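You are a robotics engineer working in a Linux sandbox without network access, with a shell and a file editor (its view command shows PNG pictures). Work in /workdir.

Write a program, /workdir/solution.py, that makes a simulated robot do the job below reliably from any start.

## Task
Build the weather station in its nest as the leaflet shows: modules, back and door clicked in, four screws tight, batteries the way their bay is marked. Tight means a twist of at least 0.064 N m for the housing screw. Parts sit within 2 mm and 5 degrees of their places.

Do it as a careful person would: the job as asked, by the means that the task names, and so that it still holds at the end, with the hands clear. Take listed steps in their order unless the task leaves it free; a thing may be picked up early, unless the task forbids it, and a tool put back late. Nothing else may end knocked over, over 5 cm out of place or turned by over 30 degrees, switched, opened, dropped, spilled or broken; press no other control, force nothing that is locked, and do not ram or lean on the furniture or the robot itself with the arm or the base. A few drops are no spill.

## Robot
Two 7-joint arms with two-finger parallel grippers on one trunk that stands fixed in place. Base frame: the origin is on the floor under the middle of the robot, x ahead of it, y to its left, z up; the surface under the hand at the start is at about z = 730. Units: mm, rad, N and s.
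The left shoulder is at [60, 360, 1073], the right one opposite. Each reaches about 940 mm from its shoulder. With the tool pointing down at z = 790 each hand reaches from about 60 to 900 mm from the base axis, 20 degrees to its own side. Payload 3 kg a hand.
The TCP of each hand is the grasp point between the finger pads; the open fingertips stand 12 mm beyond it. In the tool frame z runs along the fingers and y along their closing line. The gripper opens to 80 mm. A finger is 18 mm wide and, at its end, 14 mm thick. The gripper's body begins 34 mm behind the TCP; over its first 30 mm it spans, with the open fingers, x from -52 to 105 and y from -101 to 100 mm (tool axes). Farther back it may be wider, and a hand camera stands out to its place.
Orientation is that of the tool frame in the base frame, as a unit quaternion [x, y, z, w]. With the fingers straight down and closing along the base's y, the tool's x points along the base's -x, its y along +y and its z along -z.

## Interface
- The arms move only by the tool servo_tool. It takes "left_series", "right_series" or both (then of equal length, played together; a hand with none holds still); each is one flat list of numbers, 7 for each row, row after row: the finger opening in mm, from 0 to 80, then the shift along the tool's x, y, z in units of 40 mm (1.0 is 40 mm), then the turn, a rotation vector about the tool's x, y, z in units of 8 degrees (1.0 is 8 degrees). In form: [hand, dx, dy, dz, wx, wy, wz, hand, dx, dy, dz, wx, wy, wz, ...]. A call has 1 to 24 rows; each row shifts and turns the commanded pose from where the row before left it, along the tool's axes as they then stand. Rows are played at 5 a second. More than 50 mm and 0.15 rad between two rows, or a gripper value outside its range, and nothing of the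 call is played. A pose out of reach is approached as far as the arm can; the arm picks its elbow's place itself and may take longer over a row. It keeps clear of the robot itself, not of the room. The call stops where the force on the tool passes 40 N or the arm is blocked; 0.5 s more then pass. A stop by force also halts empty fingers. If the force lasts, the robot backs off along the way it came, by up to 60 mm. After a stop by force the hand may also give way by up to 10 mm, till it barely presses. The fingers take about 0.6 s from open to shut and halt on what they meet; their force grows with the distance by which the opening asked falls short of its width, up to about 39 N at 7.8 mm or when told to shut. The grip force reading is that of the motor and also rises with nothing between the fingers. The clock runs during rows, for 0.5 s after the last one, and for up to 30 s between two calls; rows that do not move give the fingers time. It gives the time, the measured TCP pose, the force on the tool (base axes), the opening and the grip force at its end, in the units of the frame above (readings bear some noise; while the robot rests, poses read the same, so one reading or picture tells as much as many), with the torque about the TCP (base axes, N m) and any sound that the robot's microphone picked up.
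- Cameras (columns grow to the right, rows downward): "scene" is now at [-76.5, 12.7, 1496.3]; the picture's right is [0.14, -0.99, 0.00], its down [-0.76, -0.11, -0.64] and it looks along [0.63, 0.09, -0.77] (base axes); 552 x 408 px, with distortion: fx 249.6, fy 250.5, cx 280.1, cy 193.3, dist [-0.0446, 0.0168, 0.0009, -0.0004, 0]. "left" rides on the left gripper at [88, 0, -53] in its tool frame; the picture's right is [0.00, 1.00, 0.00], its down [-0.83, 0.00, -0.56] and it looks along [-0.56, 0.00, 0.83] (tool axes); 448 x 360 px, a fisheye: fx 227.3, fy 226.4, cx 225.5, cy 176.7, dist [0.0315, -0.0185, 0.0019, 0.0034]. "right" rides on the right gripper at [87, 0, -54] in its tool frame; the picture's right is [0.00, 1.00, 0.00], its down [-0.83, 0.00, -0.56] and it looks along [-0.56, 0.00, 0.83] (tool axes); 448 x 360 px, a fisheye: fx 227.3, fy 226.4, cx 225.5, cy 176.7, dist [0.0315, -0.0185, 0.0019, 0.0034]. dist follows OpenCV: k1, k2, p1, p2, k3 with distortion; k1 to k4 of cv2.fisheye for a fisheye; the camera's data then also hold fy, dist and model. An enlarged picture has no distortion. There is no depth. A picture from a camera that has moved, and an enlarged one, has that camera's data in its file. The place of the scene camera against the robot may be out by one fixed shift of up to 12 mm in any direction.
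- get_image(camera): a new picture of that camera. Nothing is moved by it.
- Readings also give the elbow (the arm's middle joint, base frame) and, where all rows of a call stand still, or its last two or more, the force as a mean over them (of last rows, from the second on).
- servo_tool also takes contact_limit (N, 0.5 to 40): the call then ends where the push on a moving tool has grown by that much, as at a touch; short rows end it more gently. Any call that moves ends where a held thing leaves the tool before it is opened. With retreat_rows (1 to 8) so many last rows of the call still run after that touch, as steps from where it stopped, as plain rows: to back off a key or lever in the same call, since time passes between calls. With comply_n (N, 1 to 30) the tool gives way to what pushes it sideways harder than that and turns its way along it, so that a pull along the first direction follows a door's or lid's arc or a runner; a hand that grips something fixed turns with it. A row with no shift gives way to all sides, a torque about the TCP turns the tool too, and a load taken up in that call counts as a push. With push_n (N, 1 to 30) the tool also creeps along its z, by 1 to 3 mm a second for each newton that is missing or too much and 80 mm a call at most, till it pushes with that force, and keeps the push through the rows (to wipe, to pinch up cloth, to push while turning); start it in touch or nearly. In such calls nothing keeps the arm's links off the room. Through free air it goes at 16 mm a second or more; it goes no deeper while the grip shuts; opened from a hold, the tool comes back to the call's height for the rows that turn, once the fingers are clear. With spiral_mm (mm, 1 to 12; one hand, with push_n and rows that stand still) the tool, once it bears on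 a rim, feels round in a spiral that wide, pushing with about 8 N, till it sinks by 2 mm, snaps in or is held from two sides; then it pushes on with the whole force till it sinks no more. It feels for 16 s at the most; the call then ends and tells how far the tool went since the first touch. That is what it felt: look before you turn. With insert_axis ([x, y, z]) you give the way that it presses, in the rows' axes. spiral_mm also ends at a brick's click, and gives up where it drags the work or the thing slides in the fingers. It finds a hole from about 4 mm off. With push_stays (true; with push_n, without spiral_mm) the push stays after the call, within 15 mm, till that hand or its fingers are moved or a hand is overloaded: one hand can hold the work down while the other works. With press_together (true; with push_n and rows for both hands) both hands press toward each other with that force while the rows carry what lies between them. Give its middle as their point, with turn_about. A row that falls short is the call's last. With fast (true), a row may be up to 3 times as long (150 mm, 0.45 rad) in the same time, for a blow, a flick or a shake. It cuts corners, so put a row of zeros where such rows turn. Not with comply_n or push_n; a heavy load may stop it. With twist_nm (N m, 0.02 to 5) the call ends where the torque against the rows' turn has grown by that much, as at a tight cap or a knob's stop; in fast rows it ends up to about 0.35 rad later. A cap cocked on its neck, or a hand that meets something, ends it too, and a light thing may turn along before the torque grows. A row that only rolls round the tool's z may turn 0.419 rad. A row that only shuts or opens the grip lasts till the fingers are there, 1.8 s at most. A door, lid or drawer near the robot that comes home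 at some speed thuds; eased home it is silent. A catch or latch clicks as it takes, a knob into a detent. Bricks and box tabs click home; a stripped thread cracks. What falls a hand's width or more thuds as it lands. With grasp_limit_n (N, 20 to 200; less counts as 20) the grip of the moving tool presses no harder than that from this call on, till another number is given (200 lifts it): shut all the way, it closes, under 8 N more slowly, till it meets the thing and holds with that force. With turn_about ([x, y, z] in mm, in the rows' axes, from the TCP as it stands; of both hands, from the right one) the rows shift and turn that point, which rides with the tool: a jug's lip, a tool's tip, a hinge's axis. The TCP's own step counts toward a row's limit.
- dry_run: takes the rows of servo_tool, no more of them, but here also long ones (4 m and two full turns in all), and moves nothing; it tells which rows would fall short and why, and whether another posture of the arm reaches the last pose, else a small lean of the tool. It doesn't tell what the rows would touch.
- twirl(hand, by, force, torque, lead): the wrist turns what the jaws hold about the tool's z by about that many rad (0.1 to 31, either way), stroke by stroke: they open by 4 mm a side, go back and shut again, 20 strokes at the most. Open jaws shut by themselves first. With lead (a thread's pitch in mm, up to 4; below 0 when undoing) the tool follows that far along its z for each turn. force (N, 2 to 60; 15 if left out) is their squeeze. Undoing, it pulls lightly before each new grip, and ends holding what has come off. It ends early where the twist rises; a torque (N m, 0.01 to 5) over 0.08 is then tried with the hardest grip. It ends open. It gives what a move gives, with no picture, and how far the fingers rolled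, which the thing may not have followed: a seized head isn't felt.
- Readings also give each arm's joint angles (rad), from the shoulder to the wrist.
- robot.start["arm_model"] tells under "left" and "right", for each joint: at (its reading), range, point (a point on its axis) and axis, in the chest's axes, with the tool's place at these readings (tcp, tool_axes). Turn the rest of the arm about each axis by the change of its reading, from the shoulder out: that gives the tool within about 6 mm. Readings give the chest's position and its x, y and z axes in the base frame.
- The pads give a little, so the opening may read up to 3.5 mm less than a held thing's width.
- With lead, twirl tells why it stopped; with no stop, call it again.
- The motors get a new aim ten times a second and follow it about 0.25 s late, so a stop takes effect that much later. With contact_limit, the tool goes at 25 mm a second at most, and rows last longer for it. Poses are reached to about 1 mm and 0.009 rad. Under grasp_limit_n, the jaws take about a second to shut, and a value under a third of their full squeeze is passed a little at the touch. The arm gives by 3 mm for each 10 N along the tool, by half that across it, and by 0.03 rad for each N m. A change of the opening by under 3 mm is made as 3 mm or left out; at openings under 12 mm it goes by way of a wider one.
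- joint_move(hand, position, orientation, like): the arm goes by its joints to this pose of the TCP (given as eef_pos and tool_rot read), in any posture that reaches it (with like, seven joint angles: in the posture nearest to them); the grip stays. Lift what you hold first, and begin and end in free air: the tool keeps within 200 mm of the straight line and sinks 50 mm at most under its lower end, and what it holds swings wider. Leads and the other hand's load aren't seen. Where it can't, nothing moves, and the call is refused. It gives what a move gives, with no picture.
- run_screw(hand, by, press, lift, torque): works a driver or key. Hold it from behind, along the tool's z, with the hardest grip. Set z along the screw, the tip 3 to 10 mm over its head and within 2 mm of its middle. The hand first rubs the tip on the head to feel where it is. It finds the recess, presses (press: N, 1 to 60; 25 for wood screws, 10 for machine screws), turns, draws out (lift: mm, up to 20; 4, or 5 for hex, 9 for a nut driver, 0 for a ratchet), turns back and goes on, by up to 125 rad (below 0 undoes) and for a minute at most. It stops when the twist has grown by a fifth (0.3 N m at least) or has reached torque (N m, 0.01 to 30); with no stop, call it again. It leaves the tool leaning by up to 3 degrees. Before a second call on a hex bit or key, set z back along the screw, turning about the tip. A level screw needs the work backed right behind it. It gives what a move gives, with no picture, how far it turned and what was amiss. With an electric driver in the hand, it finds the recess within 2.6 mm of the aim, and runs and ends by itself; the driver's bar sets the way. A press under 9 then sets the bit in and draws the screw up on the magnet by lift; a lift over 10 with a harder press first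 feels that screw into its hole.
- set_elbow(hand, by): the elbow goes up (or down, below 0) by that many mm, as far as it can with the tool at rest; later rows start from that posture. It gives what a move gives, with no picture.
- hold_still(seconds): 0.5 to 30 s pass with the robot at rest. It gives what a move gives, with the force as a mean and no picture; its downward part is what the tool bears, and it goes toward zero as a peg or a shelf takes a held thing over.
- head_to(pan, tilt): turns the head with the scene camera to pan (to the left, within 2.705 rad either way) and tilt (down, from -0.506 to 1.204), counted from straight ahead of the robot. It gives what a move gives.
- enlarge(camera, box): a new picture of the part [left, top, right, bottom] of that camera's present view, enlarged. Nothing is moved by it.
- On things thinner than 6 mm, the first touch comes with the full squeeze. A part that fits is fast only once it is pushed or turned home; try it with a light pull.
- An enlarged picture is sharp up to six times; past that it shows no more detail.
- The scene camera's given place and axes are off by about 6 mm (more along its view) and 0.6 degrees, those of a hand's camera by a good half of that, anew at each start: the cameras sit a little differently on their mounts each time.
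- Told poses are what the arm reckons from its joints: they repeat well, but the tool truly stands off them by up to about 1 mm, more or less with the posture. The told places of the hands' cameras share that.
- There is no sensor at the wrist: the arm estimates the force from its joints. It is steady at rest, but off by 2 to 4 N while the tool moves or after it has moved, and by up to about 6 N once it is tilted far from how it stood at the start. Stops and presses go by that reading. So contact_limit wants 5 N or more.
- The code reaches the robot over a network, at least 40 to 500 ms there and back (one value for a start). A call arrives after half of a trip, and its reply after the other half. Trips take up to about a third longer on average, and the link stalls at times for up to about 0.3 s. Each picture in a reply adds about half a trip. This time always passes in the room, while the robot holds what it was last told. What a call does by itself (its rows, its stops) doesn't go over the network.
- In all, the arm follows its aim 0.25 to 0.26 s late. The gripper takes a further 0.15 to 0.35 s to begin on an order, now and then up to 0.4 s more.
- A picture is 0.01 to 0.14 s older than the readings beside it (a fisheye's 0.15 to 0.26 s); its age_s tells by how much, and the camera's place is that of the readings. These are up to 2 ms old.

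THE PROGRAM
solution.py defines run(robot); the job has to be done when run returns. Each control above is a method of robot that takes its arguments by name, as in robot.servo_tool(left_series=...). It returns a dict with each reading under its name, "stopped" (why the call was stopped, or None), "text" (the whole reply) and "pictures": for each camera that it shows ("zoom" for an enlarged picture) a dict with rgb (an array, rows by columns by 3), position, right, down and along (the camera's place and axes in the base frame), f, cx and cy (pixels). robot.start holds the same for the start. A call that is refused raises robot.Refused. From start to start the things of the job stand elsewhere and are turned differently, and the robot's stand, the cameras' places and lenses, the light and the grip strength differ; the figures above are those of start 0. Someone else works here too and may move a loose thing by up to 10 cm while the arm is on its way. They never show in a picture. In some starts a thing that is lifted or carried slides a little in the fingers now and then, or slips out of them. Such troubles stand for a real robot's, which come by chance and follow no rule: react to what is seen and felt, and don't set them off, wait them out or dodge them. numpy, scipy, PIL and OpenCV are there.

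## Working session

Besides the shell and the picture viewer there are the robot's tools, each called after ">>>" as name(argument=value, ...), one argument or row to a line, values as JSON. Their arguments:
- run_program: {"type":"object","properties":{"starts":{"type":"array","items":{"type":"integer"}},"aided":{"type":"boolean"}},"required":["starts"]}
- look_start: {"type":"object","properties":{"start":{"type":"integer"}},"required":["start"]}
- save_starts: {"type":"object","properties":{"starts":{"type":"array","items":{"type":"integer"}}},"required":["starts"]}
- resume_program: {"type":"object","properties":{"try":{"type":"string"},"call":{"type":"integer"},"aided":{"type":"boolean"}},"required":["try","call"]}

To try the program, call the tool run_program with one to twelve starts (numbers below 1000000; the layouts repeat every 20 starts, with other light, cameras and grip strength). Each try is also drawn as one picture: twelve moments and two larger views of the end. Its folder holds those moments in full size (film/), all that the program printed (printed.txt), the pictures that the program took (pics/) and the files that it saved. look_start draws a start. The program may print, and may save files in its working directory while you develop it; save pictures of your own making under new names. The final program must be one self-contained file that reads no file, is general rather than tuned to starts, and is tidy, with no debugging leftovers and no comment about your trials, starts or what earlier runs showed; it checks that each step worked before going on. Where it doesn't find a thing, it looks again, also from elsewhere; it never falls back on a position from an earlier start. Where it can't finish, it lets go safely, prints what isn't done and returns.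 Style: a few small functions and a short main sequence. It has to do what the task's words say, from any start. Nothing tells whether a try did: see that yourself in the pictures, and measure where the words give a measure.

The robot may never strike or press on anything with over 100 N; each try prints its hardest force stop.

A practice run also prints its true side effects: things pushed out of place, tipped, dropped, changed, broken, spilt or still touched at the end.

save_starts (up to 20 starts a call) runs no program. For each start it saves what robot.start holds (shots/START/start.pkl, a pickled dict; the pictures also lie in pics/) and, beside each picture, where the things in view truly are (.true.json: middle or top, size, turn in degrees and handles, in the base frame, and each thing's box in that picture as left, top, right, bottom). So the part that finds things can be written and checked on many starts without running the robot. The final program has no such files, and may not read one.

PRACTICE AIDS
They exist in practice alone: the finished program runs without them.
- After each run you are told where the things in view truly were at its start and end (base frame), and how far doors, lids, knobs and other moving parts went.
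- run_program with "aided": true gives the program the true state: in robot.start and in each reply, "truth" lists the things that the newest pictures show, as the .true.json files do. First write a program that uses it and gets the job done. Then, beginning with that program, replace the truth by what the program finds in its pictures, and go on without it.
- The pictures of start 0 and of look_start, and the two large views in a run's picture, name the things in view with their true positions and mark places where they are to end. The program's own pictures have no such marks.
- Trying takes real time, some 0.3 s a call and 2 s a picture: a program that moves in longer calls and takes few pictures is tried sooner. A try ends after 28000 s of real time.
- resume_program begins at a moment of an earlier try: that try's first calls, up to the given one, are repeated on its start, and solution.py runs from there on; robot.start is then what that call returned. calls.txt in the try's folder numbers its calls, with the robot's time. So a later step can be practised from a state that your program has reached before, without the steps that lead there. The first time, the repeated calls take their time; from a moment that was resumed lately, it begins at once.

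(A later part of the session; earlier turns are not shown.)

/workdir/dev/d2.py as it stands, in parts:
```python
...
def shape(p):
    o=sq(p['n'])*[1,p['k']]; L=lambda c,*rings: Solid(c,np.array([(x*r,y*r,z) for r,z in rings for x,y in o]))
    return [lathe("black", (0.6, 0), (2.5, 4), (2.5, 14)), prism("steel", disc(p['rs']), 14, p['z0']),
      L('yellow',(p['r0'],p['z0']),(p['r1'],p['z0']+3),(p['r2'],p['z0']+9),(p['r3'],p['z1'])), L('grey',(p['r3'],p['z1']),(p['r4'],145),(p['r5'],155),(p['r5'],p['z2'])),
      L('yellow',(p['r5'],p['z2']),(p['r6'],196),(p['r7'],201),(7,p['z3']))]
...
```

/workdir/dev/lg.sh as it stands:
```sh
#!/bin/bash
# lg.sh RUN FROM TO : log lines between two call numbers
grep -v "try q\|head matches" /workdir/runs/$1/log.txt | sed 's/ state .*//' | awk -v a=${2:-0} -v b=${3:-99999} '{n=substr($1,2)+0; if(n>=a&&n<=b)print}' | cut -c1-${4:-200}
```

>>> run_program(
  starts=[760,761,762,764,766,767,769,771,772,775,776,778],
  aided=true,
)

```text
start 760: the program ran to its end; ended at 2275 s after 1579 calls; force stops 0; side effects: none; picture: runs/074_start760/film.png
truly, at the start (base frame, mm): display glass middle [466.0, 350.0, 747.0], turned -90.0 degrees; backlight panel middle [550.0, 350.0, 747.0], turned -90.0 degrees; speaker middle [563.0, -278.0, 745.0], turned -109.0 degrees; main board middle [668.0, -195.0, 752.0], turned -90.0 degrees; key block middle [606.0, -220.0, 749.0], turned 24.0 degrees; radio module middle [673.0, -63.0, 745.0], turned -158.0 degrees; pressure module middle [626.0, -79.0, 744.0], turned 35.0 degrees; station back housing middle [668.0, 355.0, 750.0], turned -90.0 degrees; housing screw middle [468.0, 201.0, 750.0], turned -90.0 degrees; housing screw middle [461.0, -21.0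, 741.0], turned 53.0 degrees; housing screw middle [472.0, 28.0, 741.0], turned 149.0 degrees; housing screw middle [484.0, -34.0, 741.0], turned 178.0 degrees; battery door middle [483.0, -160.0, 749.0], turned -90.0 degrees; black and copper battery middle [477.0, -90.0, 745.0], turned 123.0 degrees; black and copper battery middle [619.0, -320.0, 745.0], turned 78.0 degrees; battery cradle middle [473.0, -265.0, 742.0], turned -90.0 degrees
truly, at the end (base frame, mm): display glass middle [568.0, 90.0, 750.0], turned -90.0 degrees; backlight panel middle [568.0, 90.0, 753.0], turned -90.0 degrees; speaker middle [569.0, -22.0, 756.0], turned -168.0 degrees; main board middle [568.0, 72.0, 763.0], turned -90.0 degrees; key block middle [568.0, 73.0, 770.0], turned 90.0 degrees; radio module middle [568.0, 44.0, 766.0], turned -90.0 degrees; pressure module middle [568.0, 16.0, 765.0], turned 1.0 degrees; station back housing middle [568.0, 75.0, 768.0], turned -90.0 degrees; housing screw middle [586.0, 181.0, 776.0], turned -96.0 degrees; housing screw middle [597.0, -21.0, 776.0], turned 108.0 degrees; housing screw middle [550.0, 181.0, 776.0], turned -49.0 degrees; battery door middle [568.0, 142.0, 781.0], turned -90.0 degrees; black and copper battery middle [577.0, 142.0, 771.0], turned -90.0 degrees; black and copper battery middle [559.0, 142.0, 770.0], turned -89.0 degrees; glass rest middle [508.0, 350.0, 742.0], turned -90.0 degrees; shield roof middle [645.0, 548.0, 738.0], turned -90.0 degrees
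#790 k9 Trying again: the screw was not gripped.
#1114 k12 Trying again: the right hand was stopped: injected drop.
#1578 k15 The weather station is built.
#1579 k15 real 2369 s, cpu 154 s, sim 2275 s

start 761: the program ran to its end; ended at 2785 s after 1826 calls; force stops 0; side effects: none; picture: runs/074_start761/film.png
truly, at the start (base frame, mm): display glass middle [516.0, 350.0, 747.0], turned -90.0 degrees; backlight panel middle [600.0, 350.0, 747.0], turned -90.0 degrees; speaker middle [590.0, -265.0, 745.0], turned 125.0 degrees; main board middle [718.0, -195.0, 752.0], turned -90.0 degrees; key block middle [623.0, -225.0, 749.0], turned -90.0 degrees; radio module middle [516.0, -68.0, 745.0], turned 117.0 degrees; pressure module middle [794.0, -195.0, 737.0], turned 163.0 degrees; station back housing middle [718.0, 355.0, 750.0], turned -90.0 degrees; housing screw middle [518.0, 201.0, 750.0], turned -90.0 degrees; housing screw middle [518.0, 167.0, 750.0], turned -90.0 degrees; housing screw middle [533.0, -6.0, 741.0], turned -132.0 degrees; housing screw middle [545.0, 82.0, 741.0], turned 90.0 degrees; battery door middle [533.0, -160.0, 749.0], turned -90.0 degrees; black and copper battery middle [603.0, -329.0, 745.0], turned 155.0 degrees; black and copper battery middle [725.0, -62.0, 745.0], turned 65.0 degrees; cover rest middle [533.0, -160.0, 742.0], turned -90.0 degrees
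truly, at the end (base frame, mm): display glass middle [618.0, 91.0, 750.0], turned -91.0 degrees; backlight panel middle [618.0, 91.0, 753.0], turned -91.0 degrees; speaker middle [617.0, -21.0, 756.0], turned 62.0 degrees; main board middle [618.0, 73.0, 763.0], turned -91.0 degrees; key block middle [617.0, 74.0, 770.0], turned -91.0 degrees; radio module middle [617.0, 45.0, 766.0], turned -91.0 degrees; pressure module middle [617.0, 17.0, 765.0], turned 89.0 degrees; station back housing middle [618.0, 76.0, 768.0], turned -91.0 degrees; housing screw middle [637.0, 182.0, 776.0], turned -123.0 degrees; housing screw middle [601.0, 182.0, 776.0], turned -93.0 degrees; battery door middle [619.0, 143.0, 781.0], turned -91.0 degrees; black and copper battery middle [610.0, 143.0, 770.0], turned -90.0 degrees; black and copper battery middle [628.0, 143.0, 771.0], turned -91.0 degrees; glass rest middle [558.0, 350.0, 742.0], turned -90.0 degrees; battery cradle middle [523.0, -265.0, 742.0], turned -90.0 degrees; shield roof middle [695.0, 548.0, 738.0], turned -90.0 degrees
#682 k7 Trying again: the left hand was stopped: stopped in row 4 (left hand): the held thing left the tool; the commanded pose is now the measured one.
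#1202 k12 Trying again: the right hand was stopped: injected drop.
#1363 k12 Trying again: the station is not where it was.
#1733 k14 Trying again: the left hand was stopped: injected drop.
#1825 k15 The weather station is built.
#1826 k15 real 2748 s, cpu 192 s, sim 2785 s

start 762: the program ran to its end; ended at 2535 s after 1747 calls; force stops 0; side effects: none; picture: runs/074_start762/film.png
truly, at the start (base frame, mm): display glass middle [416.0, 300.0, 747.0], turned -90.0 degrees; backlight panel middle [500.0, 300.0, 747.0], turned -90.0 degrees; speaker middle [506.0, -340.0, 745.0], turned 28.0 degrees; main board middle [618.0, -245.0, 752.0], turned -90.0 degrees; key block middle [531.0, -260.0, 749.0], turned -80.0 degrees; radio module middle [406.0, -400.0, 741.0], turned 6.0 degrees; pressure module middle [374.0, -392.0, 737.0], turned -179.0 degrees; station back housing middle [670.0, 335.0, 747.0], turned 8.0 degrees; housing screw middle [436.0, -50.0, 741.0], turned 97.0 degrees; housing screw middle [418.0, 117.0, 750.0], turned -90.0 degrees; housing screw middle [442.0, 31.0, 741.0], turned 162.0 degrees; housing screw middle [411.0, -52.0, 741.0], turned -157.0 degrees; battery door middle [433.0, -210.0, 749.0], turned -90.0 degrees; black and copper battery middle [665.0, -108.0, 745.0], turned 3.0 degrees; black and copper battery middle [355.0, -204.0, 745.0], turned -46.0 degrees; circuit board rest middle [618.0, -245.0, 742.0], turned -90.0 degrees
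truly, at the end (base frame, mm): display glass middle [518.0, 40.0, 750.0], turned -91.0 degrees; backlight panel middle [518.0, 40.0, 753.0], turned -91.0 degrees; speaker middle [516.0, -72.0, 756.0], turned -28.0 degrees; main board middle [517.0, 22.0, 763.0], turned -91.0 degrees; key block middle [518.0, 23.0, 770.0], turned -91.0 degrees; radio module middle [517.0, -6.0, 766.0], turned -91.0 degrees; pressure module middle [517.0, -34.0, 765.0], turned 180.0 degrees; station back housing middle [518.0, 25.0, 768.0], turned -91.0 degrees; housing screw middle [537.0, 131.0, 776.0], turned -159.0 degrees; housing screw middle [501.0, 131.0, 776.0], turned -103.0 degrees; housing screw middle [489.0, -70.0, 776.0], turned 75.0 degrees; housing screw middle [545.0, -71.0, 776.0], turned -120.0 degrees; battery door middle [518.0, 92.0, 781.0], turned -90.0 degrees; black and copper battery middle [527.0, 92.0, 770.0], turned -90.0 degrees; black and copper battery middle [509.0, 92.0, 770.0], turned -92.0 degrees; battery cradle middle [423.0, -315.0, 742.0], turned -90.0 degrees
#1124 k11 Trying again: the fingers have no room at the screw.
#1296 k12 Trying again: the right hand was stopped: injected drop.
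#1746 k15 The weather station is built.
#1747 k15 real 2547 s, cpu 178 s, sim 2535 s

start 764: the program ran to its end; ended at 3300 s after 2087 calls; force stops 0; side effects: none; picture: runs/074_start764/film.png
truly, at the start (base frame, mm): display glass middle [566.0, 250.0, 747.0], turned -90.0 degrees; backlight panel middle [650.0, 250.0, 747.0], turned -90.0 degrees; speaker middle [673.0, -385.0, 745.0], turned -90.0 degrees; main board middle [768.0, -295.0, 752.0], turned -90.0 degrees; key block middle [644.0, -337.0, 749.0], turned -179.0 degrees; radio module middle [799.0, -1.0, 745.0], turned -24.0 degrees; pressure module middle [781.0, -404.0, 744.0], turned 37.0 degrees; station back housing middle [768.0, 255.0, 750.0], turned -90.0 degrees; housing screw middle [575.0, -119.0, 741.0], turned 160.0 degrees; housing screw middle [556.0, -32.0, 741.0], turned -139.0 degrees; housing screw middle [571.0, -85.0, 741.0], turned 108.0 degrees; housing screw middle [554.0, -55.0, 741.0], turned 147.0 degrees; battery door middle [583.0, -260.0, 749.0], turned -90.0 degrees; black and copper battery middle [706.0, -259.0, 745.0], turned 107.0 degrees; black and copper battery middle [584.0, -423.0, 745.0], turned 148.0 degrees; cover rest middle [583.0, -260.0, 742.0], turned -90.0 degrees
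truly, at the end (base frame, mm): display glass middle [668.0, -8.0, 750.0], turned -90.0 degrees; backlight panel middle [668.0, -8.0, 753.0], turned -90.0 degrees; speaker middle [669.0, -120.0, 756.0], turned 176.0 degrees; main board middle [668.0, -26.0, 763.0], turned -90.0 degrees; key block middle [668.0, -25.0, 770.0], turned -90.0 degrees; radio module middle [668.0, -54.0, 766.0], turned -90.0 degrees; pressure module middle [668.0, -82.0, 765.0], turned 0.0 degrees; station back housing middle [668.0, -23.0, 768.0], turned -90.0 degrees; housing screw middle [650.0, 83.0, 776.0], turned 135.0 degrees; housing screw middle [686.0, 83.0, 776.0], turned 112.0 degrees; housing screw middle [641.0, -119.0, 776.0], turned 121.0 degrees; housing screw middle [697.0, -119.0, 776.0], turned 107.0 degrees; battery door middle [668.0, 44.0, 781.0], turned -90.0 degrees; black and copper battery middle [677.0, 44.0, 770.0], turned -89.0 degrees; black and copper battery middle [659.0, 44.0, 770.0], turned -90.0 degrees; battery cradle middle [573.0, -365.0, 742.0], turned -90.0 degrees
#817 k9 Trying again: the fingers have no room at the screw.
#843 k9 Trying again: the fingers have no room at the screw.
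#1096 k11 Trying again: the fingers have no room at the screw.
#1121 k11 Trying again: the fingers have no room at the screw.
#1141 k11 Trying again: the fingers have no room at the screw.
#1166 k11 Trying again: the fingers have no room at the screw.
#1189 k11 Trying again: the fingers have no room at the screw.
#1211 k11 Trying again: the fingers have no room at the screw.
#1236 k11 Trying again: the fingers have no room at the screw.
#1259 k11 Trying again: the fingers have no room at the screw.
#1281 k11 Trying again: the fingers have no room at the screw.
#1306 k11 Trying again: the fingers have no room at the screw.
#1332 k11 Trying again: the fingers have no room at the screw.
#1355 k11 Trying again: the fingers have no room at the screw.
#1525 k12 Trying again: the right hand was stopped: injected drop.
#2086 k15 The weather station is built.
#2087 k15 real 3138 s, cpu 218 s, sim 3300 s

start 766: the program ran to its end; ended at 3205 s after 1904 calls; force stops 0; side effects: none; picture: runs/074_start766/film.png
truly, at the start (base frame, mm): display glass middle [516.0, 250.0, 747.0], turned -90.0 degrees; backlight panel middle [600.0, 250.0, 747.0], turned -90.0 degrees; speaker middle [646.0, -362.0, 745.0], turned 107.0 degrees; main board middle [718.0, -295.0, 752.0], turned -90.0 degrees; key block middle [602.0, -357.0, 749.0], turned -32.0 degrees; radio module middle [785.0, -270.0, 743.0], turned 140.0 degrees; pressure module middle [430.0, -394.0, 744.0], turned 147.0 degrees; station back housing middle [718.0, 255.0, 750.0], turned -90.0 degrees; housing screw middle [507.0, -70.0, 741.0], turned -119.0 degrees; battery door middle [533.0, -260.0, 749.0], turned -90.0 degrees; black and copper battery middle [734.0, -152.0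, 745.0], turned -158.0 degrees; black and copper battery middle [577.0, -465.0, 737.0], turned 128.0 degrees; screw rack middle [518.0, 50.0, 743.0], turned 0.0 degrees; cross screwdriver middle [468.0, -110.0, 753.0], turned -90.0 degrees; station front housing middle [618.0, -25.0, 761.0], turned -90.0 degrees; light blue kit board middle [598.0, -25.0, 734.0], turned -90.0 degrees
truly, at the end (base frame, mm): display glass middle [619.0, -9.0, 750.0], turned -90.0 degrees; backlight panel middle [619.0, -9.0, 753.0], turned -90.0 degrees; speaker middle [619.0, -121.0, 756.0], turned 57.0 degrees; main board middle [619.0, -27.0, 763.0], turned -90.0 degrees; key block middle [619.0, -26.0, 770.0], turned 90.0 degrees; radio module middle [619.0, -55.0, 766.0], turned -90.0 degrees; pressure module middle [619.0, -83.0, 765.0], turned -90.0 degrees; station back housing middle [619.0, -24.0, 768.0], turned -90.0 degrees; housing screw middle [636.0, 82.0, 776.0], turned -42.0 degrees; housing screw middle [600.0, 82.0, 776.0], turned 94.0 degrees; battery door middle [618.0, 43.0, 781.0], turned -90.0 degrees; black and copper battery middle [609.0, 43.0, 771.0], turned -90.0 degrees; black and copper battery middle [628.0, 43.0, 771.0], turned -89.0 degrees; battery cradle middle [523.0, -365.0, 742.0], turned -90.0 degrees; blue plug middle [674.0, -500.0, 736.0], turned 0.0 degrees; cover rest middle [533.0, -260.0, 742.0], turned -90.0 degrees
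#754 k8 Trying again: the fingers have no room at the screw.
#785 k8 Trying again: the fingers have no room at the screw.
#1313 k12 Trying again: the right hand was stopped: injected drop.
#1423 k12 Trying again: the screwdriver has slid in the fingers.
#1506 k12 Trying again: the screwdriver has slid in the fingers.
#1903 k15 The weather station is built.
#1904 k15 real 2960 s, cpu 218 s, sim 3205 s

start 767: the program ran to its end; ended at 2955 s after 1937 calls; force stops 0; side effects: none; picture: runs/074_start767/film.png
truly, at the start (base frame, mm): display glass middle [516.0, 350.0, 747.0], turned -90.0 degrees; backlight panel middle [600.0, 350.0, 747.0], turned -90.0 degrees; speaker middle [623.0, -285.0, 745.0], turned -90.0 degrees; main board middle [718.0, -195.0, 752.0], turned -90.0 degrees; key block middle [623.0, -225.0, 749.0], turned -90.0 degrees; radio module middle [762.0, 93.0, 745.0], turned -33.0 degrees; pressure module middle [772.0, -27.0, 744.0], turned 145.0 degrees; station back housing middle [718.0, 355.0, 750.0], turned -90.0 degrees; housing screw middle [534.0, 15.0, 741.0], turned -140.0 degrees; housing screw middle [514.0, 59.0, 741.0], turned -99.0 degrees; housing screw middle [506.0, 11.0, 741.0], turned 174.0 degrees; housing screw middle [543.0, 142.0, 741.0], turned 167.0 degrees; battery door middle [533.0, -160.0, 749.0], turned -90.0 degrees; black and copper battery middle [455.0, -287.0, 745.0], turned 121.0 degrees; black and copper battery middle [445.0, -218.0, 745.0], turned 9.0 degrees; screw rack middle [518.0, 150.0, 743.0], turned 0.0 degrees
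truly, at the end (base frame, mm): display glass middle [619.0, 92.0, 750.0], turned -90.0 degrees; backlight panel middle [619.0, 92.0, 753.0], turned -90.0 degrees; speaker middle [619.0, -21.0, 756.0], turned -147.0 degrees; main board middle [619.0, 74.0, 763.0], turned -90.0 degrees; key block middle [619.0, 75.0, 770.0], turned -90.0 degrees; radio module middle [619.0, 46.0, 766.0], turned -90.0 degrees; pressure module middle [619.0, 18.0, 765.0], turned -90.0 degrees; station back housing middle [619.0, 76.0, 768.0], turned -90.0 degrees; housing screw middle [591.0, -20.0, 776.0], turned -98.0 degrees; housing screw middle [600.0, 182.0, 776.0], turned -58.0 degrees; housing screw middle [636.0, 182.0, 776.0], turned -130.0 degrees; housing screw middle [647.0, -20.0, 776.0], turned 132.0 degrees; battery door middle [619.0, 143.0, 781.0], turned -90.0 degrees; black and copper battery middle [609.0, 143.0, 770.0], turned -90.0 degrees; black and copper battery middle [628.0, 143.0, 770.0], turned -91.0 degrees; glass rest middle [558.0, 350.0, 742.0], turned -90.0 degrees
#1304 k12 Trying again: the right hand was stopped: injected drop.
#1419 k12 Trying again: the screwdriver has slid in the fingers.
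#1510 k12 Trying again: the station is not where it was.
#1936 k15 The weather station is built.
#1937 k15 real 3003 s, cpu 182 s, sim 2955 s

start 769: the program ran to its end; ended at 2863 s after 1908 calls; force stops 1, the hardest at 40 N; side effects: none; picture: runs/074_start769/film.png
truly, at the start (base frame, mm): display glass middle [466.0, 200.0, 747.0], turned -90.0 degrees; backlight panel middle [550.0, 200.0, 747.0], turned -90.0 degrees; speaker middle [590.0, -437.0, 745.0], turned 44.0 degrees; main board middle [668.0, -345.0, 752.0], turned -90.0 degrees; key block middle [573.0, -375.0, 749.0], turned -90.0 degrees; radio module middle [639.0, -243.0, 745.0], turned 51.0 degrees; pressure module middle [702.0, -70.0, 744.0], turned -157.0 degrees; station back housing middle [668.0, 205.0, 750.0], turned -90.0 degrees; housing screw middle [468.0, 51.0, 750.0], turned -90.0 degrees; housing screw middle [470.0, -82.0, 741.0], turned -68.0 degrees; housing screw middle [479.0, -137.0, 741.0], turned -100.0 degrees; housing screw middle [495.0, -57.0, 741.0], turned -118.0 degrees; battery door middle [483.0, -310.0, 749.0], turned -90.0 degrees; black and copper battery middle [417.0, -324.0, 745.0], turned 68.0 degrees; black and copper battery middle [411.0, -402.0, 745.0], turned -148.0 degrees; cover rest middle [483.0, -310.0, 742.0], turned -90.0 degrees
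truly, at the end (base frame, mm): display glass middle [567.0, -60.0, 750.0], turned -90.0 degrees; backlight panel middle [567.0, -60.0, 753.0], turned -90.0 degrees; speaker middle [567.0, -172.0, 756.0], turned -29.0 degrees; main board middle [568.0, -78.0, 763.0], turned -90.0 degrees; key block middle [568.0, -76.0, 770.0], turned -90.0 degrees; radio module middle [568.0, -106.0, 766.0], turned -89.0 degrees; pressure module middle [568.0, -134.0, 765.0], turned -90.0 degrees; station back housing middle [567.0, -75.0, 768.0], turned -90.0 degrees; housing screw middle [585.0, 31.0, 776.0], turned -98.0 degrees; housing screw middle [549.0, 31.0, 776.0], turned 33.0 degrees; housing screw middle [539.0, -171.0, 776.0], turned -92.0 degrees; housing screw middle [595.0, -171.0, 776.0], turned 127.0 degrees; battery door middle [567.0, -8.0, 781.0], turned -90.0 degrees; battery cradle middle [473.0, -415.0, 742.0], turned -90.0 degrees; cover rest middle [483.0, -310.0, 742.0], turned -90.0 degrees; blue plug middle [624.0, -550.0, 736.0], turned 0.0 degrees
#136 k0 Trying again: the left hand was stopped: stopped in row 10 (left hand): the held thing left the tool; the commanded pose is now the measured one.
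#556 k5 Trying again: the right hand was stopped: stopped in row 4 (right hand): the held thing left the tool; the commanded pose is now the measured one.
#627 k5 Trying again: the radio module has slid in the fingers.
#629 k5 Trying again: the right hand was stopped: stopped in row 5 (right hand): the held thing left the tool; the commanded pose is now the measured one.
#649 k5 Trying again: the radio module is not fast in its seat.
#1450 k12 Trying again: the right hand was stopped: injected drop.
#1907 k15 The weather station is built.
#1908 k15 real 2884 s, cpu 248 s, sim 2863 s

start 771: the program ran to its end; ended at 5005 s after 2716 calls; force stops 0; side effects: wx screw4 is still touched; picture: runs/074_start771/film.png
truly, at the start (base frame, mm): display glass middle [516.0, 350.0, 747.0], turned -90.0 degrees; backlight panel middle [600.0, 350.0, 747.0], turned -90.0 degrees; speaker middle [561.0, -217.0, 745.0], turned 8.0 degrees; main board middle [718.0, -195.0, 752.0], turned -90.0 degrees; key block middle [642.0, -266.0, 749.0], turned -128.0 degrees; radio module middle [443.0, -173.0, 745.0], turned 69.0 degrees; pressure module middle [531.0, -105.0, 744.0], turned -27.0 degrees; station back housing middle [718.0, 355.0, 750.0], turned -90.0 degrees; housing screw middle [543.0, 83.0, 741.0], turned -150.0 degrees; housing screw middle [517.0, 52.0, 741.0], turned 174.0 degrees; battery door middle [533.0, -160.0, 749.0], turned -90.0 degrees; black and copper battery middle [554.0, -349.0, 742.0], turned 61.0 degrees; black and copper battery middle [700.0, -307.0, 745.0], turned 67.0 degrees; cover rest middle [533.0, -160.0, 742.0], turned -90.0 degrees; battery cradle middle [523.0, -265.0, 742.0], turned -90.0 degrees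; screw rack middle [518.0, 150.0, 743.0], turned 0.0 degrees
truly, at the end (base frame, mm): display glass middle [618.0, 89.0, 755.0], turned -88.0 degrees; backlight panel middle [618.0, 89.0, 758.0], turned -88.0 degrees; speaker middle [622.0, -23.0, 758.0], turned -42.0 degrees; main board middle [619.0, 71.0, 768.0], turned -88.0 degrees; key block middle [619.0, 72.0, 774.0], turned -88.0 degrees; radio module middle [620.0, 43.0, 770.0], turned -87.0 degrees; pressure module middle [621.0, 15.0, 768.0], turned 3.0 degrees; station back housing middle [619.0, 74.0, 773.0], turned -88.0 degrees; housing screw middle [518.0, 167.0, 750.0], turned -90.0 degrees; housing screw middle [575.0, -108.0, 741.0], turned -136.0 degrees; housing screw middle [521.0, -11.0, 938.0], turned -152.0 degrees; battery door middle [533.0, -160.0, 749.0], turned -90.0 degrees; black and copper battery middle [632.0, -111.0, 745.0], turned 30.0 degrees; black and copper battery middle [700.0, -307.0, 745.0], turned 67.0 degrees; cross screwdriver middle [468.0, -10.0, 753.0], turned -90.0 degrees; station front housing middle [619.0, 74.0, 766.0], turned -88.0 degrees
#139 k0 Trying again: the left hand was stopped: stopped in row 2 (left hand): the held thing left the tool; the commanded pose is now the measured one.
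#152 k0 Trying again: the display glass is not fast in its seat.
#304 k0 Trying again: the display glass was not gripped.
#341 k0 Trying again: the display glass has slipped out.
#489 k0 Trying again: the display glass has slipped out.
#645 k0 Trying again: the left hand was stopped: stopped in row 2 (left hand): the held thing left the tool; the commanded pose is now the measured one.
#1053 k5 Trying again: the radio module has slid in the fingers.
#1058 k5 Trying again: the left hand was stopped: stopped in row 8 (left hand): the held thing left the tool; the commanded pose is now the measured one.
#1078 k5 Trying again: the radio module is not fast in its seat.
#1170 k5 Trying again: the fingers have no room at the radio module.
#1199 k5 Trying again: the left hand was stopped: stopped in row 4 (left hand): the held thing left the tool; the commanded pose is now the measured one.
#1238 k5 Trying again: the radio module was not gripped.
#1599 k5 Trying again: the radio module is no longer where it was.
#1739 k5 Trying again: the radio module was not gripped.
#1932 k5 Trying again: the radio module is no longer where it was.
#2075 k5 Trying again: the radio module was not gripped.
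#2457 k8 Trying again: the screw was not gripped.
#2642 k8 Trying again: the screw is not fast in its seat.
#2717 k8 dev cap
#2717 k8 real 4930 s, cpu 1439 s, sim 5005 s

start 772: the program ran to its end; ended at 2356 s after 1614 calls; force stops 0; side effects: none; picture: runs/074_start772/film.png
truly, at the start (base frame, mm): display glass middle [416.0, 300.0, 747.0], turned -90.0 degrees; backlight panel middle [500.0, 300.0, 747.0], turned -90.0 degrees; speaker middle [498.0, -314.0, 745.0], turned 173.0 degrees; main board middle [618.0, -245.0, 752.0], turned -90.0 degrees; key block middle [551.0, -313.0, 749.0], turned 80.0 degrees; radio module middle [469.0, -155.0, 745.0], turned -98.0 degrees; pressure module middle [657.0, -76.0, 744.0], turned -27.0 degrees; station back housing middle [618.0, 305.0, 750.0], turned -90.0 degrees; housing screw middle [420.0, -45.0, 741.0], turned -8.0 degrees; housing screw middle [418.0, 117.0, 750.0], turned -90.0 degrees; housing screw middle [429.0, 15.0, 741.0], turned 26.0 degrees; housing screw middle [439.0, -94.0, 741.0], turned 67.0 degrees; battery door middle [433.0, -210.0, 749.0], turned -90.0 degrees; black and copper battery middle [355.0, -372.0, 745.0], turned -173.0 degrees; black and copper battery middle [623.0, -97.0, 745.0], turned 103.0 degrees; circuit board rest middle [618.0, -245.0, 742.0], turned -90.0 degrees
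truly, at the end (base frame, mm): display glass middle [518.0, 41.0, 750.0], turned -90.0 degrees; backlight panel middle [518.0, 41.0, 753.0], turned -90.0 degrees; speaker middle [518.0, -72.0, 756.0], turned 120.0 degrees; main board middle [518.0, 23.0, 763.0], turned -90.0 degrees; key block middle [519.0, 24.0, 770.0], turned 90.0 degrees; radio module middle [518.0, -5.0, 766.0], turned -89.0 degrees; pressure module middle [518.0, -33.0, 765.0], turned 90.0 degrees; station back housing middle [518.0, 25.0, 768.0], turned -90.0 degrees; housing screw middle [501.0, 131.0, 776.0], turned -117.0 degrees; housing screw middle [490.0, -71.0, 776.0], turned 53.0 degrees; housing screw middle [537.0, 131.0, 776.0], turned 21.0 degrees; battery door middle [519.0, 92.0, 781.0], turned -90.0 degrees; black and copper battery middle [528.0, 92.0, 770.0], turned -91.0 degrees; black and copper battery middle [509.0, 92.0, 770.0], turned -90.0 degrees; battery cradle middle [423.0, -315.0, 742.0], turned -90.0 degrees; blue plug middle [574.0, -450.0, 736.0], turned 0.0 degrees
#271 k2 Trying again: the speaker was not gripped.
#1153 k12 Trying again: the right hand was stopped: stopped in row 4 (right hand): the held thing left the tool; the commanded pose is now the measured one.
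#1471 k14 Trying again: the right hand was stopped: injected drop.
#1546 k14 Trying again: the right hand was stopped: stopped in row 4 (right hand): the held thing left the tool; the commanded pose is now the measured one.
#1613 k15 The weather station is built.
#1614 k15 real 2332 s, cpu 157 s, sim 2356 s

start 775: the program ran to its end; ended at 2708 s after 1590 calls; force stops 0; side effects: none; picture: runs/074_start775/film.png
truly, at the start (base frame, mm): display glass middle [566.0, 300.0, 747.0], turned -90.0 degrees; backlight panel middle [650.0, 300.0, 747.0], turned -90.0 degrees; speaker middle [673.0, -335.0, 745.0], turned -90.0 degrees; main board middle [768.0, -245.0, 752.0], turned -90.0 degrees; key block middle [636.0, -296.0, 749.0], turned 171.0 degrees; radio module middle [607.0, -375.0, 745.0], turned 125.0 degrees; pressure module middle [499.0, -188.0, 744.0], turned -148.0 degrees; station back housing middle [794.0, 277.0, 750.0], turned -91.0 degrees; housing screw middle [581.0, -100.0, 741.0], turned -58.0 degrees; housing screw middle [570.0, -24.0, 741.0], turned 164.0 degrees; housing screw middle [568.0, 83.0, 750.0], turned -90.0 degrees; housing screw middle [590.0, 16.0, 741.0], turned -53.0 degrees; battery door middle [583.0, -210.0, 749.0], turned -90.0 degrees; black and copper battery middle [694.0, -181.0, 745.0], turned 5.0 degrees; black and copper battery middle [657.0, -415.0, 737.0], turned -23.0 degrees; battery cradle middle [573.0, -315.0, 742.0], turned -90.0 degrees
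truly, at the end (base frame, mm): display glass middle [668.0, 40.0, 750.0], turned -90.0 degrees; backlight panel middle [668.0, 40.0, 753.0], turned -90.0 degrees; speaker middle [668.0, -72.0, 756.0], turned -135.0 degrees; main board middle [668.0, 22.0, 763.0], turned -90.0 degrees; key block middle [668.0, 23.0, 770.0], turned -90.0 degrees; radio module middle [668.0, -6.0, 766.0], turned -89.0 degrees; pressure module middle [668.0, -34.0, 765.0], turned -91.0 degrees; station back housing middle [668.0, 25.0, 768.0], turned -90.0 degrees; housing screw middle [639.0, -71.0, 776.0], turned 80.0 degrees; housing screw middle [686.0, 131.0, 776.0], turned -94.0 degrees; housing screw middle [650.0, 131.0, 776.0], turned -107.0 degrees; battery door middle [668.0, 92.0, 781.0], turned -90.0 degrees; black and copper battery middle [658.0, 92.0, 770.0], turned -90.0 degrees; black and copper battery middle [677.0, 92.0, 771.0], turned -90.0 degrees; battery cradle middle [573.0, -315.0, 742.0], turned -90.0 degrees; glass rest middle [608.0, 300.0, 742.0], turned -90.0 degrees
#687 k8 Trying again: the screw is no longer where it was.
#1090 k12 Trying again: the right hand was stopped: injected drop.
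#1454 k14 Trying again: the right hand was stopped: injected drop.
#1589 k15 The weather station is built.
#1590 k15 real 2519 s, cpu 143 s, sim 2708 s

start 776: the program ran to its end; ended at 3273 s after 1794 calls; force stops 0; side effects: none; picture: runs/074_start776/film.png
truly, at the start (base frame, mm): display glass middle [466.0, 250.0, 747.0], turned -90.0 degrees; backlight panel middle [550.0, 250.0, 747.0], turned -90.0 degrees; speaker middle [597.0, -380.0, 745.0], turned -175.0 degrees; main board middle [668.0, -295.0, 752.0], turned -90.0 degrees; key block middle [573.0, -325.0, 749.0], turned -90.0 degrees; radio module middle [722.0, -115.0, 745.0], turned 0.0 degrees; pressure module middle [673.0, -52.0, 744.0], turned -39.0 degrees; station back housing middle [668.0, 255.0, 750.0], turned -90.0 degrees; housing screw middle [492.0, 91.0, 741.0], turned 128.0 degrees; housing screw middle [483.0, -66.0, 741.0], turned -43.0 degrees; housing screw middle [475.0, -97.0, 741.0], turned 106.0 degrees; housing screw middle [454.0, -70.0, 741.0], turned 161.0 degrees; battery door middle [483.0, -260.0, 749.0], turned -90.0 degrees; black and copper battery middle [621.0, -433.0, 745.0], turned 49.0 degrees; black and copper battery middle [584.0, -236.0, 745.0], turned -55.0 degrees; cover rest middle [483.0, -260.0, 742.0], turned -90.0 degrees
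truly, at the end (base frame, mm): display glass middle [568.0, -9.0, 750.0], turned -90.0 degrees; backlight panel middle [567.0, -9.0, 753.0], turned -90.0 degrees; speaker middle [568.0, -120.0, 756.0], turned 135.0 degrees; main board middle [567.0, -27.0, 763.0], turned -90.0 degrees; key block middle [567.0, -26.0, 770.0], turned -90.0 degrees; radio module middle [568.0, -55.0, 766.0], turned -90.0 degrees; pressure module middle [568.0, -83.0, 765.0], turned 90.0 degrees; station back housing middle [568.0, -24.0, 768.0], turned -90.0 degrees; housing screw middle [586.0, 82.0, 776.0], turned 78.0 degrees; housing screw middle [540.0, -120.0, 776.0], turned 90.0 degrees; housing screw middle [596.0, -120.0, 776.0], turned 107.0 degrees; housing screw middle [550.0, 82.0, 776.0], turned -45.0 degrees; battery door middle [568.0, 43.0, 781.0], turned -90.0 degrees; black and copper battery middle [577.0, 43.0, 770.0], turned -90.0 degrees; black and copper battery middle [559.0, 43.0, 770.0], turned -90.0 degrees; battery cradle middle [473.0, -365.0, 742.0], turned -90.0 degrees
#1223 k12 Trying again: the right hand was stopped: injected drop.
#1684 k14 Trying again: the right hand was stopped: injected drop.
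#1793 k15 The weather station is built.
#1794 k15 real 3038 s, cpu 293 s, sim 3273 s

start 778: the program ran to its end; ended at 2592 s after 1618 calls; force stops 0; side effects: none; picture: runs/074_start778/film.png
truly, at the start (base frame, mm): display glass middle [566.0, 400.0, 747.0], turned -90.0 degrees; backlight panel middle [650.0, 400.0, 747.0], turned -90.0 degrees; speaker middle [664.0, -239.0, 745.0], turned 85.0 degrees; main board middle [768.0, -145.0, 752.0], turned -90.0 degrees; key block middle [673.0, -175.0, 749.0], turned -90.0 degrees; radio module middle [785.0, 50.0, 745.0], turned -94.0 degrees; pressure module middle [702.0, -107.0, 744.0], turned 115.0 degrees; station back housing middle [768.0, 405.0, 750.0], turned -90.0 degrees; battery door middle [583.0, -110.0, 749.0], turned -90.0 degrees; black and copper battery middle [633.0, -315.0, 737.0], turned 164.0 degrees; black and copper battery middle [558.0, -314.0, 737.0], turned -135.0 degrees; screw rack middle [568.0, 200.0, 743.0], turned 0.0 degrees; cover rest middle [583.0, -110.0, 742.0], turned -90.0 degrees; battery cradle middle [573.0, -215.0, 742.0], turned -90.0 degrees; glass rest middle [608.0, 400.0, 742.0], turned -90.0 degrees; cross screwdriver middle [518.0, 40.0, 753.0], turned -90.0 degrees
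truly, at the end (base frame, mm): display glass middle [668.0, 140.0, 750.0], turned -90.0 degrees; backlight panel middle [668.0, 140.0, 753.0], turned -90.0 degrees; speaker middle [668.0, 28.0, 756.0], turned 24.0 degrees; main board middle [668.0, 122.0, 763.0], turned -90.0 degrees; key block middle [668.0, 122.0, 770.0], turned -90.0 degrees; radio module middle [668.0, 94.0, 766.0], turned -91.0 degrees; pressure module middle [668.0, 66.0, 765.0], turned 90.0 degrees; station back housing middle [668.0, 125.0, 768.0], turned -90.0 degrees; housing screw middle [686.0, 231.0, 776.0], turned -104.0 degrees; housing screw middle [650.0, 231.0, 776.0], turned -92.0 degrees; battery door middle [668.0, 192.0, 781.0], turned -90.0 degrees; black and copper battery middle [659.0, 192.0, 770.0], turned -91.0 degrees; black and copper battery middle [677.0, 192.0, 771.0], turned -90.0 degrees; glass rest middle [610.0, 399.0, 742.0], turned -91.0 degrees; battery cradle middle [573.0, -215.0, 742.0], turned -90.0 degrees; screw rack middle [568.0, 200.0, 743.0], turned 0.0 degrees
#736 k8 Trying again: the screw was not gripped.
#1113 k12 Trying again: the right hand was stopped: injected drop.
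#1617 k15 The weather station is built.
#1618 k15 real 2446 s, cpu 157 s, sim 2592 s
```

```bash
cd /workdir && dev/lg.sh 074_start771 100 760 190 | grep -v "hand matches" | cut -c1-175 | awk '!/identify/ || / q0.[3-9]/' | head -120
```

```text
#103 152s   identify left GLASS s0.45 q0.95 [515.4 350.3 746.4] lean[0.  0.6] yaw0.1 TRUE d=[-0.6  0.3  0.9] yaw-90.0 tilt0
#111 164s   fit locate FRONT q0.80 moved [ 0.  -0.   0.1] [-0.  -0.1  0. ] [617.7  75.1 745.1] lean[-0. -0.] yaw0.0 TRUE d=[-0.3  0.1  1.5] yaw-90.0 tilt0
#111 164s  TAKE display glass fit left pitch 0 placer left twist 43 stretch 383 open 53 cost 0.5 crowd 0.00
#120 175s   fit take GLASS q0.90 moved [ 0.2 -0.1 -0.4] [-0.1 -1.1 -0.1] [515.7 350.1 746. ] lean[-0.1 -0.5] yaw-0.1 TRUE d=[-0.3  0.1  0.5] yaw-90.0 tilt0
#132 190s   lower left left 0.2 err [-0.4 -0.3  0.2] [ 0.   0.3 -0.3] [515.3 345.1 758.7] lean[0.  0.3] yaw-90 F [-0.1, -2.2, -0.8]
#133 192s   gripped left display glass fit w 42.2 slip [0.3 0.  0.3] [-0.  -0.1  0. ]
#135 194s   fit check_load GLASS q0.93 moved [ 0.5 -0.1  0.3] [-0.1  0.1 -0.2]
#135 194s     slip [ 0.8 -0.1  0.6] [-0.1  0.  -0.2] w 42.2 TRUE d=[-0.7  0.2  0.1] yaw-90.0 tilt0
#137 197s   fit check_load GLASS q0.82 moved [ 0.3 -0.   0. ] [-0.1  0.3 -0.2]
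#137 197s     slip [ 0.7 -0.   0.3] [-0.1  0.2 -0.2] w 42.2 TRUE d=[-0.1  0.8 -0.4] yaw-75.0 tilt1
#139 201s     servo_tool left  [618.0, 85.0, 785.4] F [-0.5, 0.7, -1.4] T [-0.15, 0.06, 0.15] stopped in row 2 (left hand): the held thing left the tool; the commanded pose is
#139 201s PRINT Trying again: the left hand was stopped: stopped in row 2 (left hand): the held thing left the tool; the commanded pose is now the measured one.
#143 209s MOUNT 0 display glass
#152 221s   fit check_seated GLASS q0.36 moved [-1.7 -2.1 -3.5] [ 0.5 -1.7  0.1] [616.1  88.  745.1] lean[ 0.5 -1.8] yaw0.1 TRUE d=[  7.    2.  -12.4] yaw-93.0 tilt0
#152 221s NOT FAST
#152 221s PRINT Trying again: the display glass is not fast in its seat.
#153 227s MOUNT 0 display glass
#278 464s   identify left GLASS s0.16 q0.38 [607.3  87.5 763.9] lean[ 3.4 -7. ] yaw-1.6 TRUE d=[-1.9  1.4  6.3] yaw-93.0 tilt0
#281 473s  TAKE display glass fit left pitch 0 placer left twist 20 stretch 533 open 53 cost 9.9 crowd 0.49
#290 487s   fit take GLASS q0.57 moved [-0.  -0.4  1. ] [2.1 4.3 0.3] [607.1  87.1 764.8] lean[ 5.5 -2.7] yaw-1.6 TRUE d=[-2.   1.   7.3] yaw-93.0 tilt0
#302 502s   lower left left -0.6 err [-0.2 -0.  -0.6] [-0.3  0.2 -0.1] [606.8  82.4 776.3] lean[-0.3  0.2] yaw-92 F [0.1, -0.9, 0.0]
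#304 506s PRINT Trying again: the display glass was not gripped.
#306 511s MOUNT 0 display glass
#316 531s   identify left GLASS s0.20 q0.77 [609.4  86.7 757.2] lean[-0.4 -0.8] yaw-3.4 TRUE d=[ 0.4  0.7 -0.3] yaw-93.0 tilt0
#318 536s  TAKE display glass fit left pitch 0 placer left twist 22 stretch 536 open 53 cost 14.6 crowd 0.56
#327 551s   fit take GLASS q0.80 moved [-0.3 -0.2  0.4] [0.6 1.5 0.2] [609.1  86.4 757.5] lean[0.2 0.7] yaw-3.2 TRUE d=[0.1 0.4 0. ] yaw-93.0 tilt0
#339 566s   lower left left 0.1 err [-0.2  0.   0.1] [ 0.  -0.   0.2] [608.6  81.8 770.1] lean[-0.  0.] yaw-93 F [1.5, -0.6, -2.1]
#340 571s   gripped left display glass fit w 44.6 slip [-0.1  0.  -0.2] [-0.   0.1  0. ]
#341 573s PRINT Trying again: the display glass has slipped out.
#345 582s     joint_move left  [378.8, 519.6, 951.3] F [1.4, -2.6, -0.7] T [0.34, 0.06, 0.17] 
#345 582s MOUNT 0 display glass
#464 814s   identify left GLASS s0.17 q0.64 [609.3  84.8 757.2] lean[-0.3 -2.6] yaw-0.7 TRUE d=[-0.8  0.8 -0.3] yaw-91.0 tilt1
#466 823s  TAKE display glass fit left pitch 0 placer left twist 19 stretch 537 open 53 cost 14.0 crowd 0.50
#475 838s   fit take GLASS q0.78 moved [ 0.3 -0.3  0. ] [ 0.2  3.1 -0.1] [609.4  84.5 757.2] lean[-0.2  0.4] yaw-0.9 TRUE d=[-0.6  0.5 -0.3] yaw-91.0 tilt1
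#487 853s   lower left left -0.2 err [ 0.   0.7 -0.2] [-0.2 -0.1  0.4] [609.4  80.5 769.5] lean[-0.2 -0.1] yaw-90 F [-0.3, -1.6, 1.4]
#488 859s   gripped left display glass fit w 44.6 slip [0.3 0.  0.1] [-0.  -0.3  0. ]
#489 861s PRINT Trying again: the display glass has slipped out.
#491 863s MOUNT 0 display glass
#616 1098s   identify left GLASS s0.18 q0.82 [601.6  84.1 763.1] lean[ 1.1 -0.2] yaw4.4 TRUE d=[-0.5  0.1 -0.4] yaw-86.0 tilt2
#618 1104s  TAKE display glass fit left pitch 0 placer left twist 13 stretch 530 open 53 cost 13.8 crowd 0.49
#627 1118s   fit take GLASS q0.79 moved [ 0.2 -0.   0. ] [ 0.   1.2 -0.1] [601.7  84.1 763.1] lean[1.1 0.9] yaw4.3 TRUE d=[-0.3  0.  -0.4] yaw-86.0 tilt2
#639 1133s   lower left left 0.2 err [-0.9 -0.2  0.2] [-0.3 -0.3  0. ] [601.2  79.2 775.7] lean[-0.3 -0.3] yaw-86 F [1.2, 0.0, -0.9]
#640 1138s   gripped left display glass fit w 44.4 slip [0.3 0.  0.5] [-0.   1.4  0. ]
#642 1140s   fit check_load GLASS q0.78 moved [-0.4  0.1 -0.4] [-0.1  1.1  0. ]
#642 1140s     slip [-0.1  0.1  0.2] [-0.1  2.5  0. ] w 42.0 TRUE d=[0.3 1.  0.3] yaw-85.0 tilt2
#643 1140s   fit check_load GLASS q0.74 moved [-0.4  0.1 -0.9] [-0.2  1.5  0.2]
#643 1140s     slip [-0.1  0.1 -0.2] [-0.2  2.9  0.2] w 42.0 TRUE d=[0.4 1.  0.8] yaw-85.0 tilt2
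#645 1145s     servo_tool left  [515.8, 346.3, 771.9] F [1.7, -1.1, -0.5] T [0.15, 0.34, 0.16] stopped in row 2 (left hand): the held thing left the tool; the commanded pose i
#645 1145s PRINT Trying again: the left hand was stopped: stopped in row 2 (left hand): the held thing left the tool; the commanded pose is now the measured one.
#648 1149s MOUNT 0 display glass
#658 1166s   identify left GLASS s0.32 q0.93 [507.2 346.6 745.8] lean[-0.2  0.1] yaw-1.2 TRUE d=[-0.8  0.6  0.3] yaw-91.0 tilt0
#666 1186s   fit locate FRONT q0.55 moved [-5.1 -0.7  4.7] [1.3 0.6 5.7] [612.4  74.8 749.7] lean[1.2 0.6] yaw5.7 TRUE d=[-1.4  0.4  1.2] yaw-84.0 tilt3
#666 1186s  TAKE display glass fit left pitch 0 placer left twist 44 stretch 375 open 53 cost 0.5 crowd 0.00
#675 1200s   fit take GLASS q0.90 moved [-0.1 -0.2  0.3] [ 0.  -0.5  0.1] [507.1 346.4 746.1] lean[-0.2 -0.4] yaw-1.1 TRUE d=[-0.9  0.4  0.6] yaw-91.0 tilt0
#687 1216s   lower left left -0.3 err [ 1.2  0.  -0.3] [ 0.  -0.  -0.1] [508.2 341.7 758.2] lean[-0.  0.] yaw-91 F [0.2, 0.2, 1.1]
#688 1217s   gripped left display glass fit w 42.2 slip [-0.   0.  -0.3] [ 0.  -0.2  0. ]
#690 1219s   fit check_load GLASS q0.96 moved [ 0.4 -0.1  0.2] [ 0.   0.2 -0.1]
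#690 1219s     slip [ 0.4 -0.1 -0.2] [ 0.   0.  -0.1] w 42.2 TRUE d=[-0.5 -0.1 -0.2] yaw-91.0 tilt0
#692 1222s   fit check_load GLASS q0.89 moved [ 0.3 -0.1 -0.1] [ 0.1  0.4 -0. ]
#692 1222s     slip [ 0.2 -0.1 -0.4] [ 0.1  0.2 -0. ] w 42.2 TRUE d=[-0.1  0.1  0.5] yaw-69.0 tilt1
#700 1233s   lower left left 3.3 err [-0.6 -0.6  3.7] [ 0.1 -0.1  0.2] [611.1  83.9 777.7] lean[1.1 0.4] yaw-84 F [0.3, -2.0, 3.4]
#703 1236s   fit check_load GLASS q0.89 moved [ 0.3 -0.1 -0. ] [-0.   0.3 -0. ]
#703 1236s     slip [ 0.3 -0.1 -0.3] [-0.   0.1 -0. ] w 42.2 TRUE d=[-0.6  0.1  0.1] yaw-70.0 tilt1
#711 1246s   lower left left 3.2 err [-0.4  0.3  3.4] [0.1 0.1 0.2] [611.3  84.7 777.5] lean[1.2 0.6] yaw-84 F [1.6, -2.2, -0.6]
#714 1249s   fit check_load GLASS q0.87 moved [ 0.2 -0.1 -0. ] [-0.   0.2 -0. ]
#714 1249s     slip [ 0.2 -0.1 -0.3] [-0.  0. -0.] w 42.2 TRUE d=[-0.3  0.3 -0.9] yaw-69.0 tilt1
#722 1259s   lower left left 3.1 err [0.7 0.3 3.4] [ 0.2 -0.   0.2] [613.2  84.8 777.5] lean[1.4 0.6] yaw-84 F [1.1, 0.4, 0.9]
#733 1273s   fit check_seated GLASS q0.72 moved [ 0.9 -0.4  0.8] [ 0.2  1.  -0.5] [611.8  89.2 754.4] lean[1.4 1.6] yaw5.2 TRUE d=[-0.2  0.2 -0.1] yaw-85.0 tilt3
#733 1273s MOUNT 1 backlight
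#754 1298s   identify left BACKLIGHT s0.42 q0.89 [599.5 350.3 747.4] lean[0.1 3.9] yaw0.1 TRUE d=[-0.4  0.1  1.9] yaw-90.0 tilt0
```

```bash
cd /workdir && ls runs/074_start771/f0[0-7]*jpg | head -40 | tr '\n' ' '; python3 -c "
import cv2,numpy as np
a=[cv2.imread('runs/074_start771/'+f) for f in ['f0152_check_seated_GLASS.jpg','f0327_take_GLASS.jpg','f0666_locate_FRONT.jpg']]
w=max(i.shape[1] for i in a)
cv2.imwrite('dev/m.png',np.vstack([np.pad(i,((0,0),(0,w-i.shape[1]),(0,0))) for i in a]))"
```

```text
runs/074_start771/f0034_get_bearings_FRONT.jpg runs/074_start771/f0072_get_bearings_FRONT.jpg runs/074_start771/f0103_identify_GLASS.jpg runs/074_start771/f0111_locate_FRONT.jpg runs/074_start771/f0120_take_GLASS.jpg runs/074_start771/f0135_check_load_GLASS.jpg runs/074_start771/f0137_check_load_GLASS.jpg runs/074_start771/f0152_check_seated_GLASS.jpg runs/074_start771/f0163_identify_GLASS.jpg runs/074_start771/f0171_identify_GLASS.jpg runs/074_start771/f0179_identify_GLASS.jpg runs/074_start771/f0200_identify_GLASS.jpg runs/074_start771/f0208_identify_GLASS.jpg runs/074_start771/f0216_identify_GLASS.jpg runs/074_start771/f0226_identify_GLASS.jpg runs/074_start771/f0234_identify_GLASS.jpg runs/074_start771/f0242_identify_GLASS.jpg runs/074_start771/f0252_identify_GLASS.jpg runs/074_start771/f0260_identify_GLASS.jpg runs/074_start771/f0268_identify_GLASS.jpg runs/074_start771/f0278_identify_GLASS.jpg runs/074_start771/f0290_take_GLASS.jpg runs/074_start771/f0316_identify_GLASS.jpg runs/074_start771/f0327_take_GLASS.jpg runs/074_start771/f0355_identify_GLASS.jpg runs/074_start771/f0363_identify_GLASS.jpg runs/074_start771/f0371_identify_GLASS.jpg runs/074_start771/f0392_identify_GLASS.jpg runs/074_start771/f0400_identify_GLASS.jpg runs/074_start771/f0408_identify_GLASS.jpg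 runs/074_start771/f0418_identify_GLASS.jpg runs/074_start771/f0426_identify_GLASS.jpg runs/074_start771/f0438_identify_GLASS.jpg runs/074_start771/f0446_identify_GLASS.jpg runs/074_start771/f0454_identify_GLASS.jpg runs/074_start771/f0464_identify_GLASS.jpg runs/074_start771/f0475_take_GLASS.jpg runs/074_start771/f0501_identify_GLASS.jpg runs/074_start771/f0509_identify_GLASS.jpg runs/074_start771/f0517_identify_GLASS.jpg 
```

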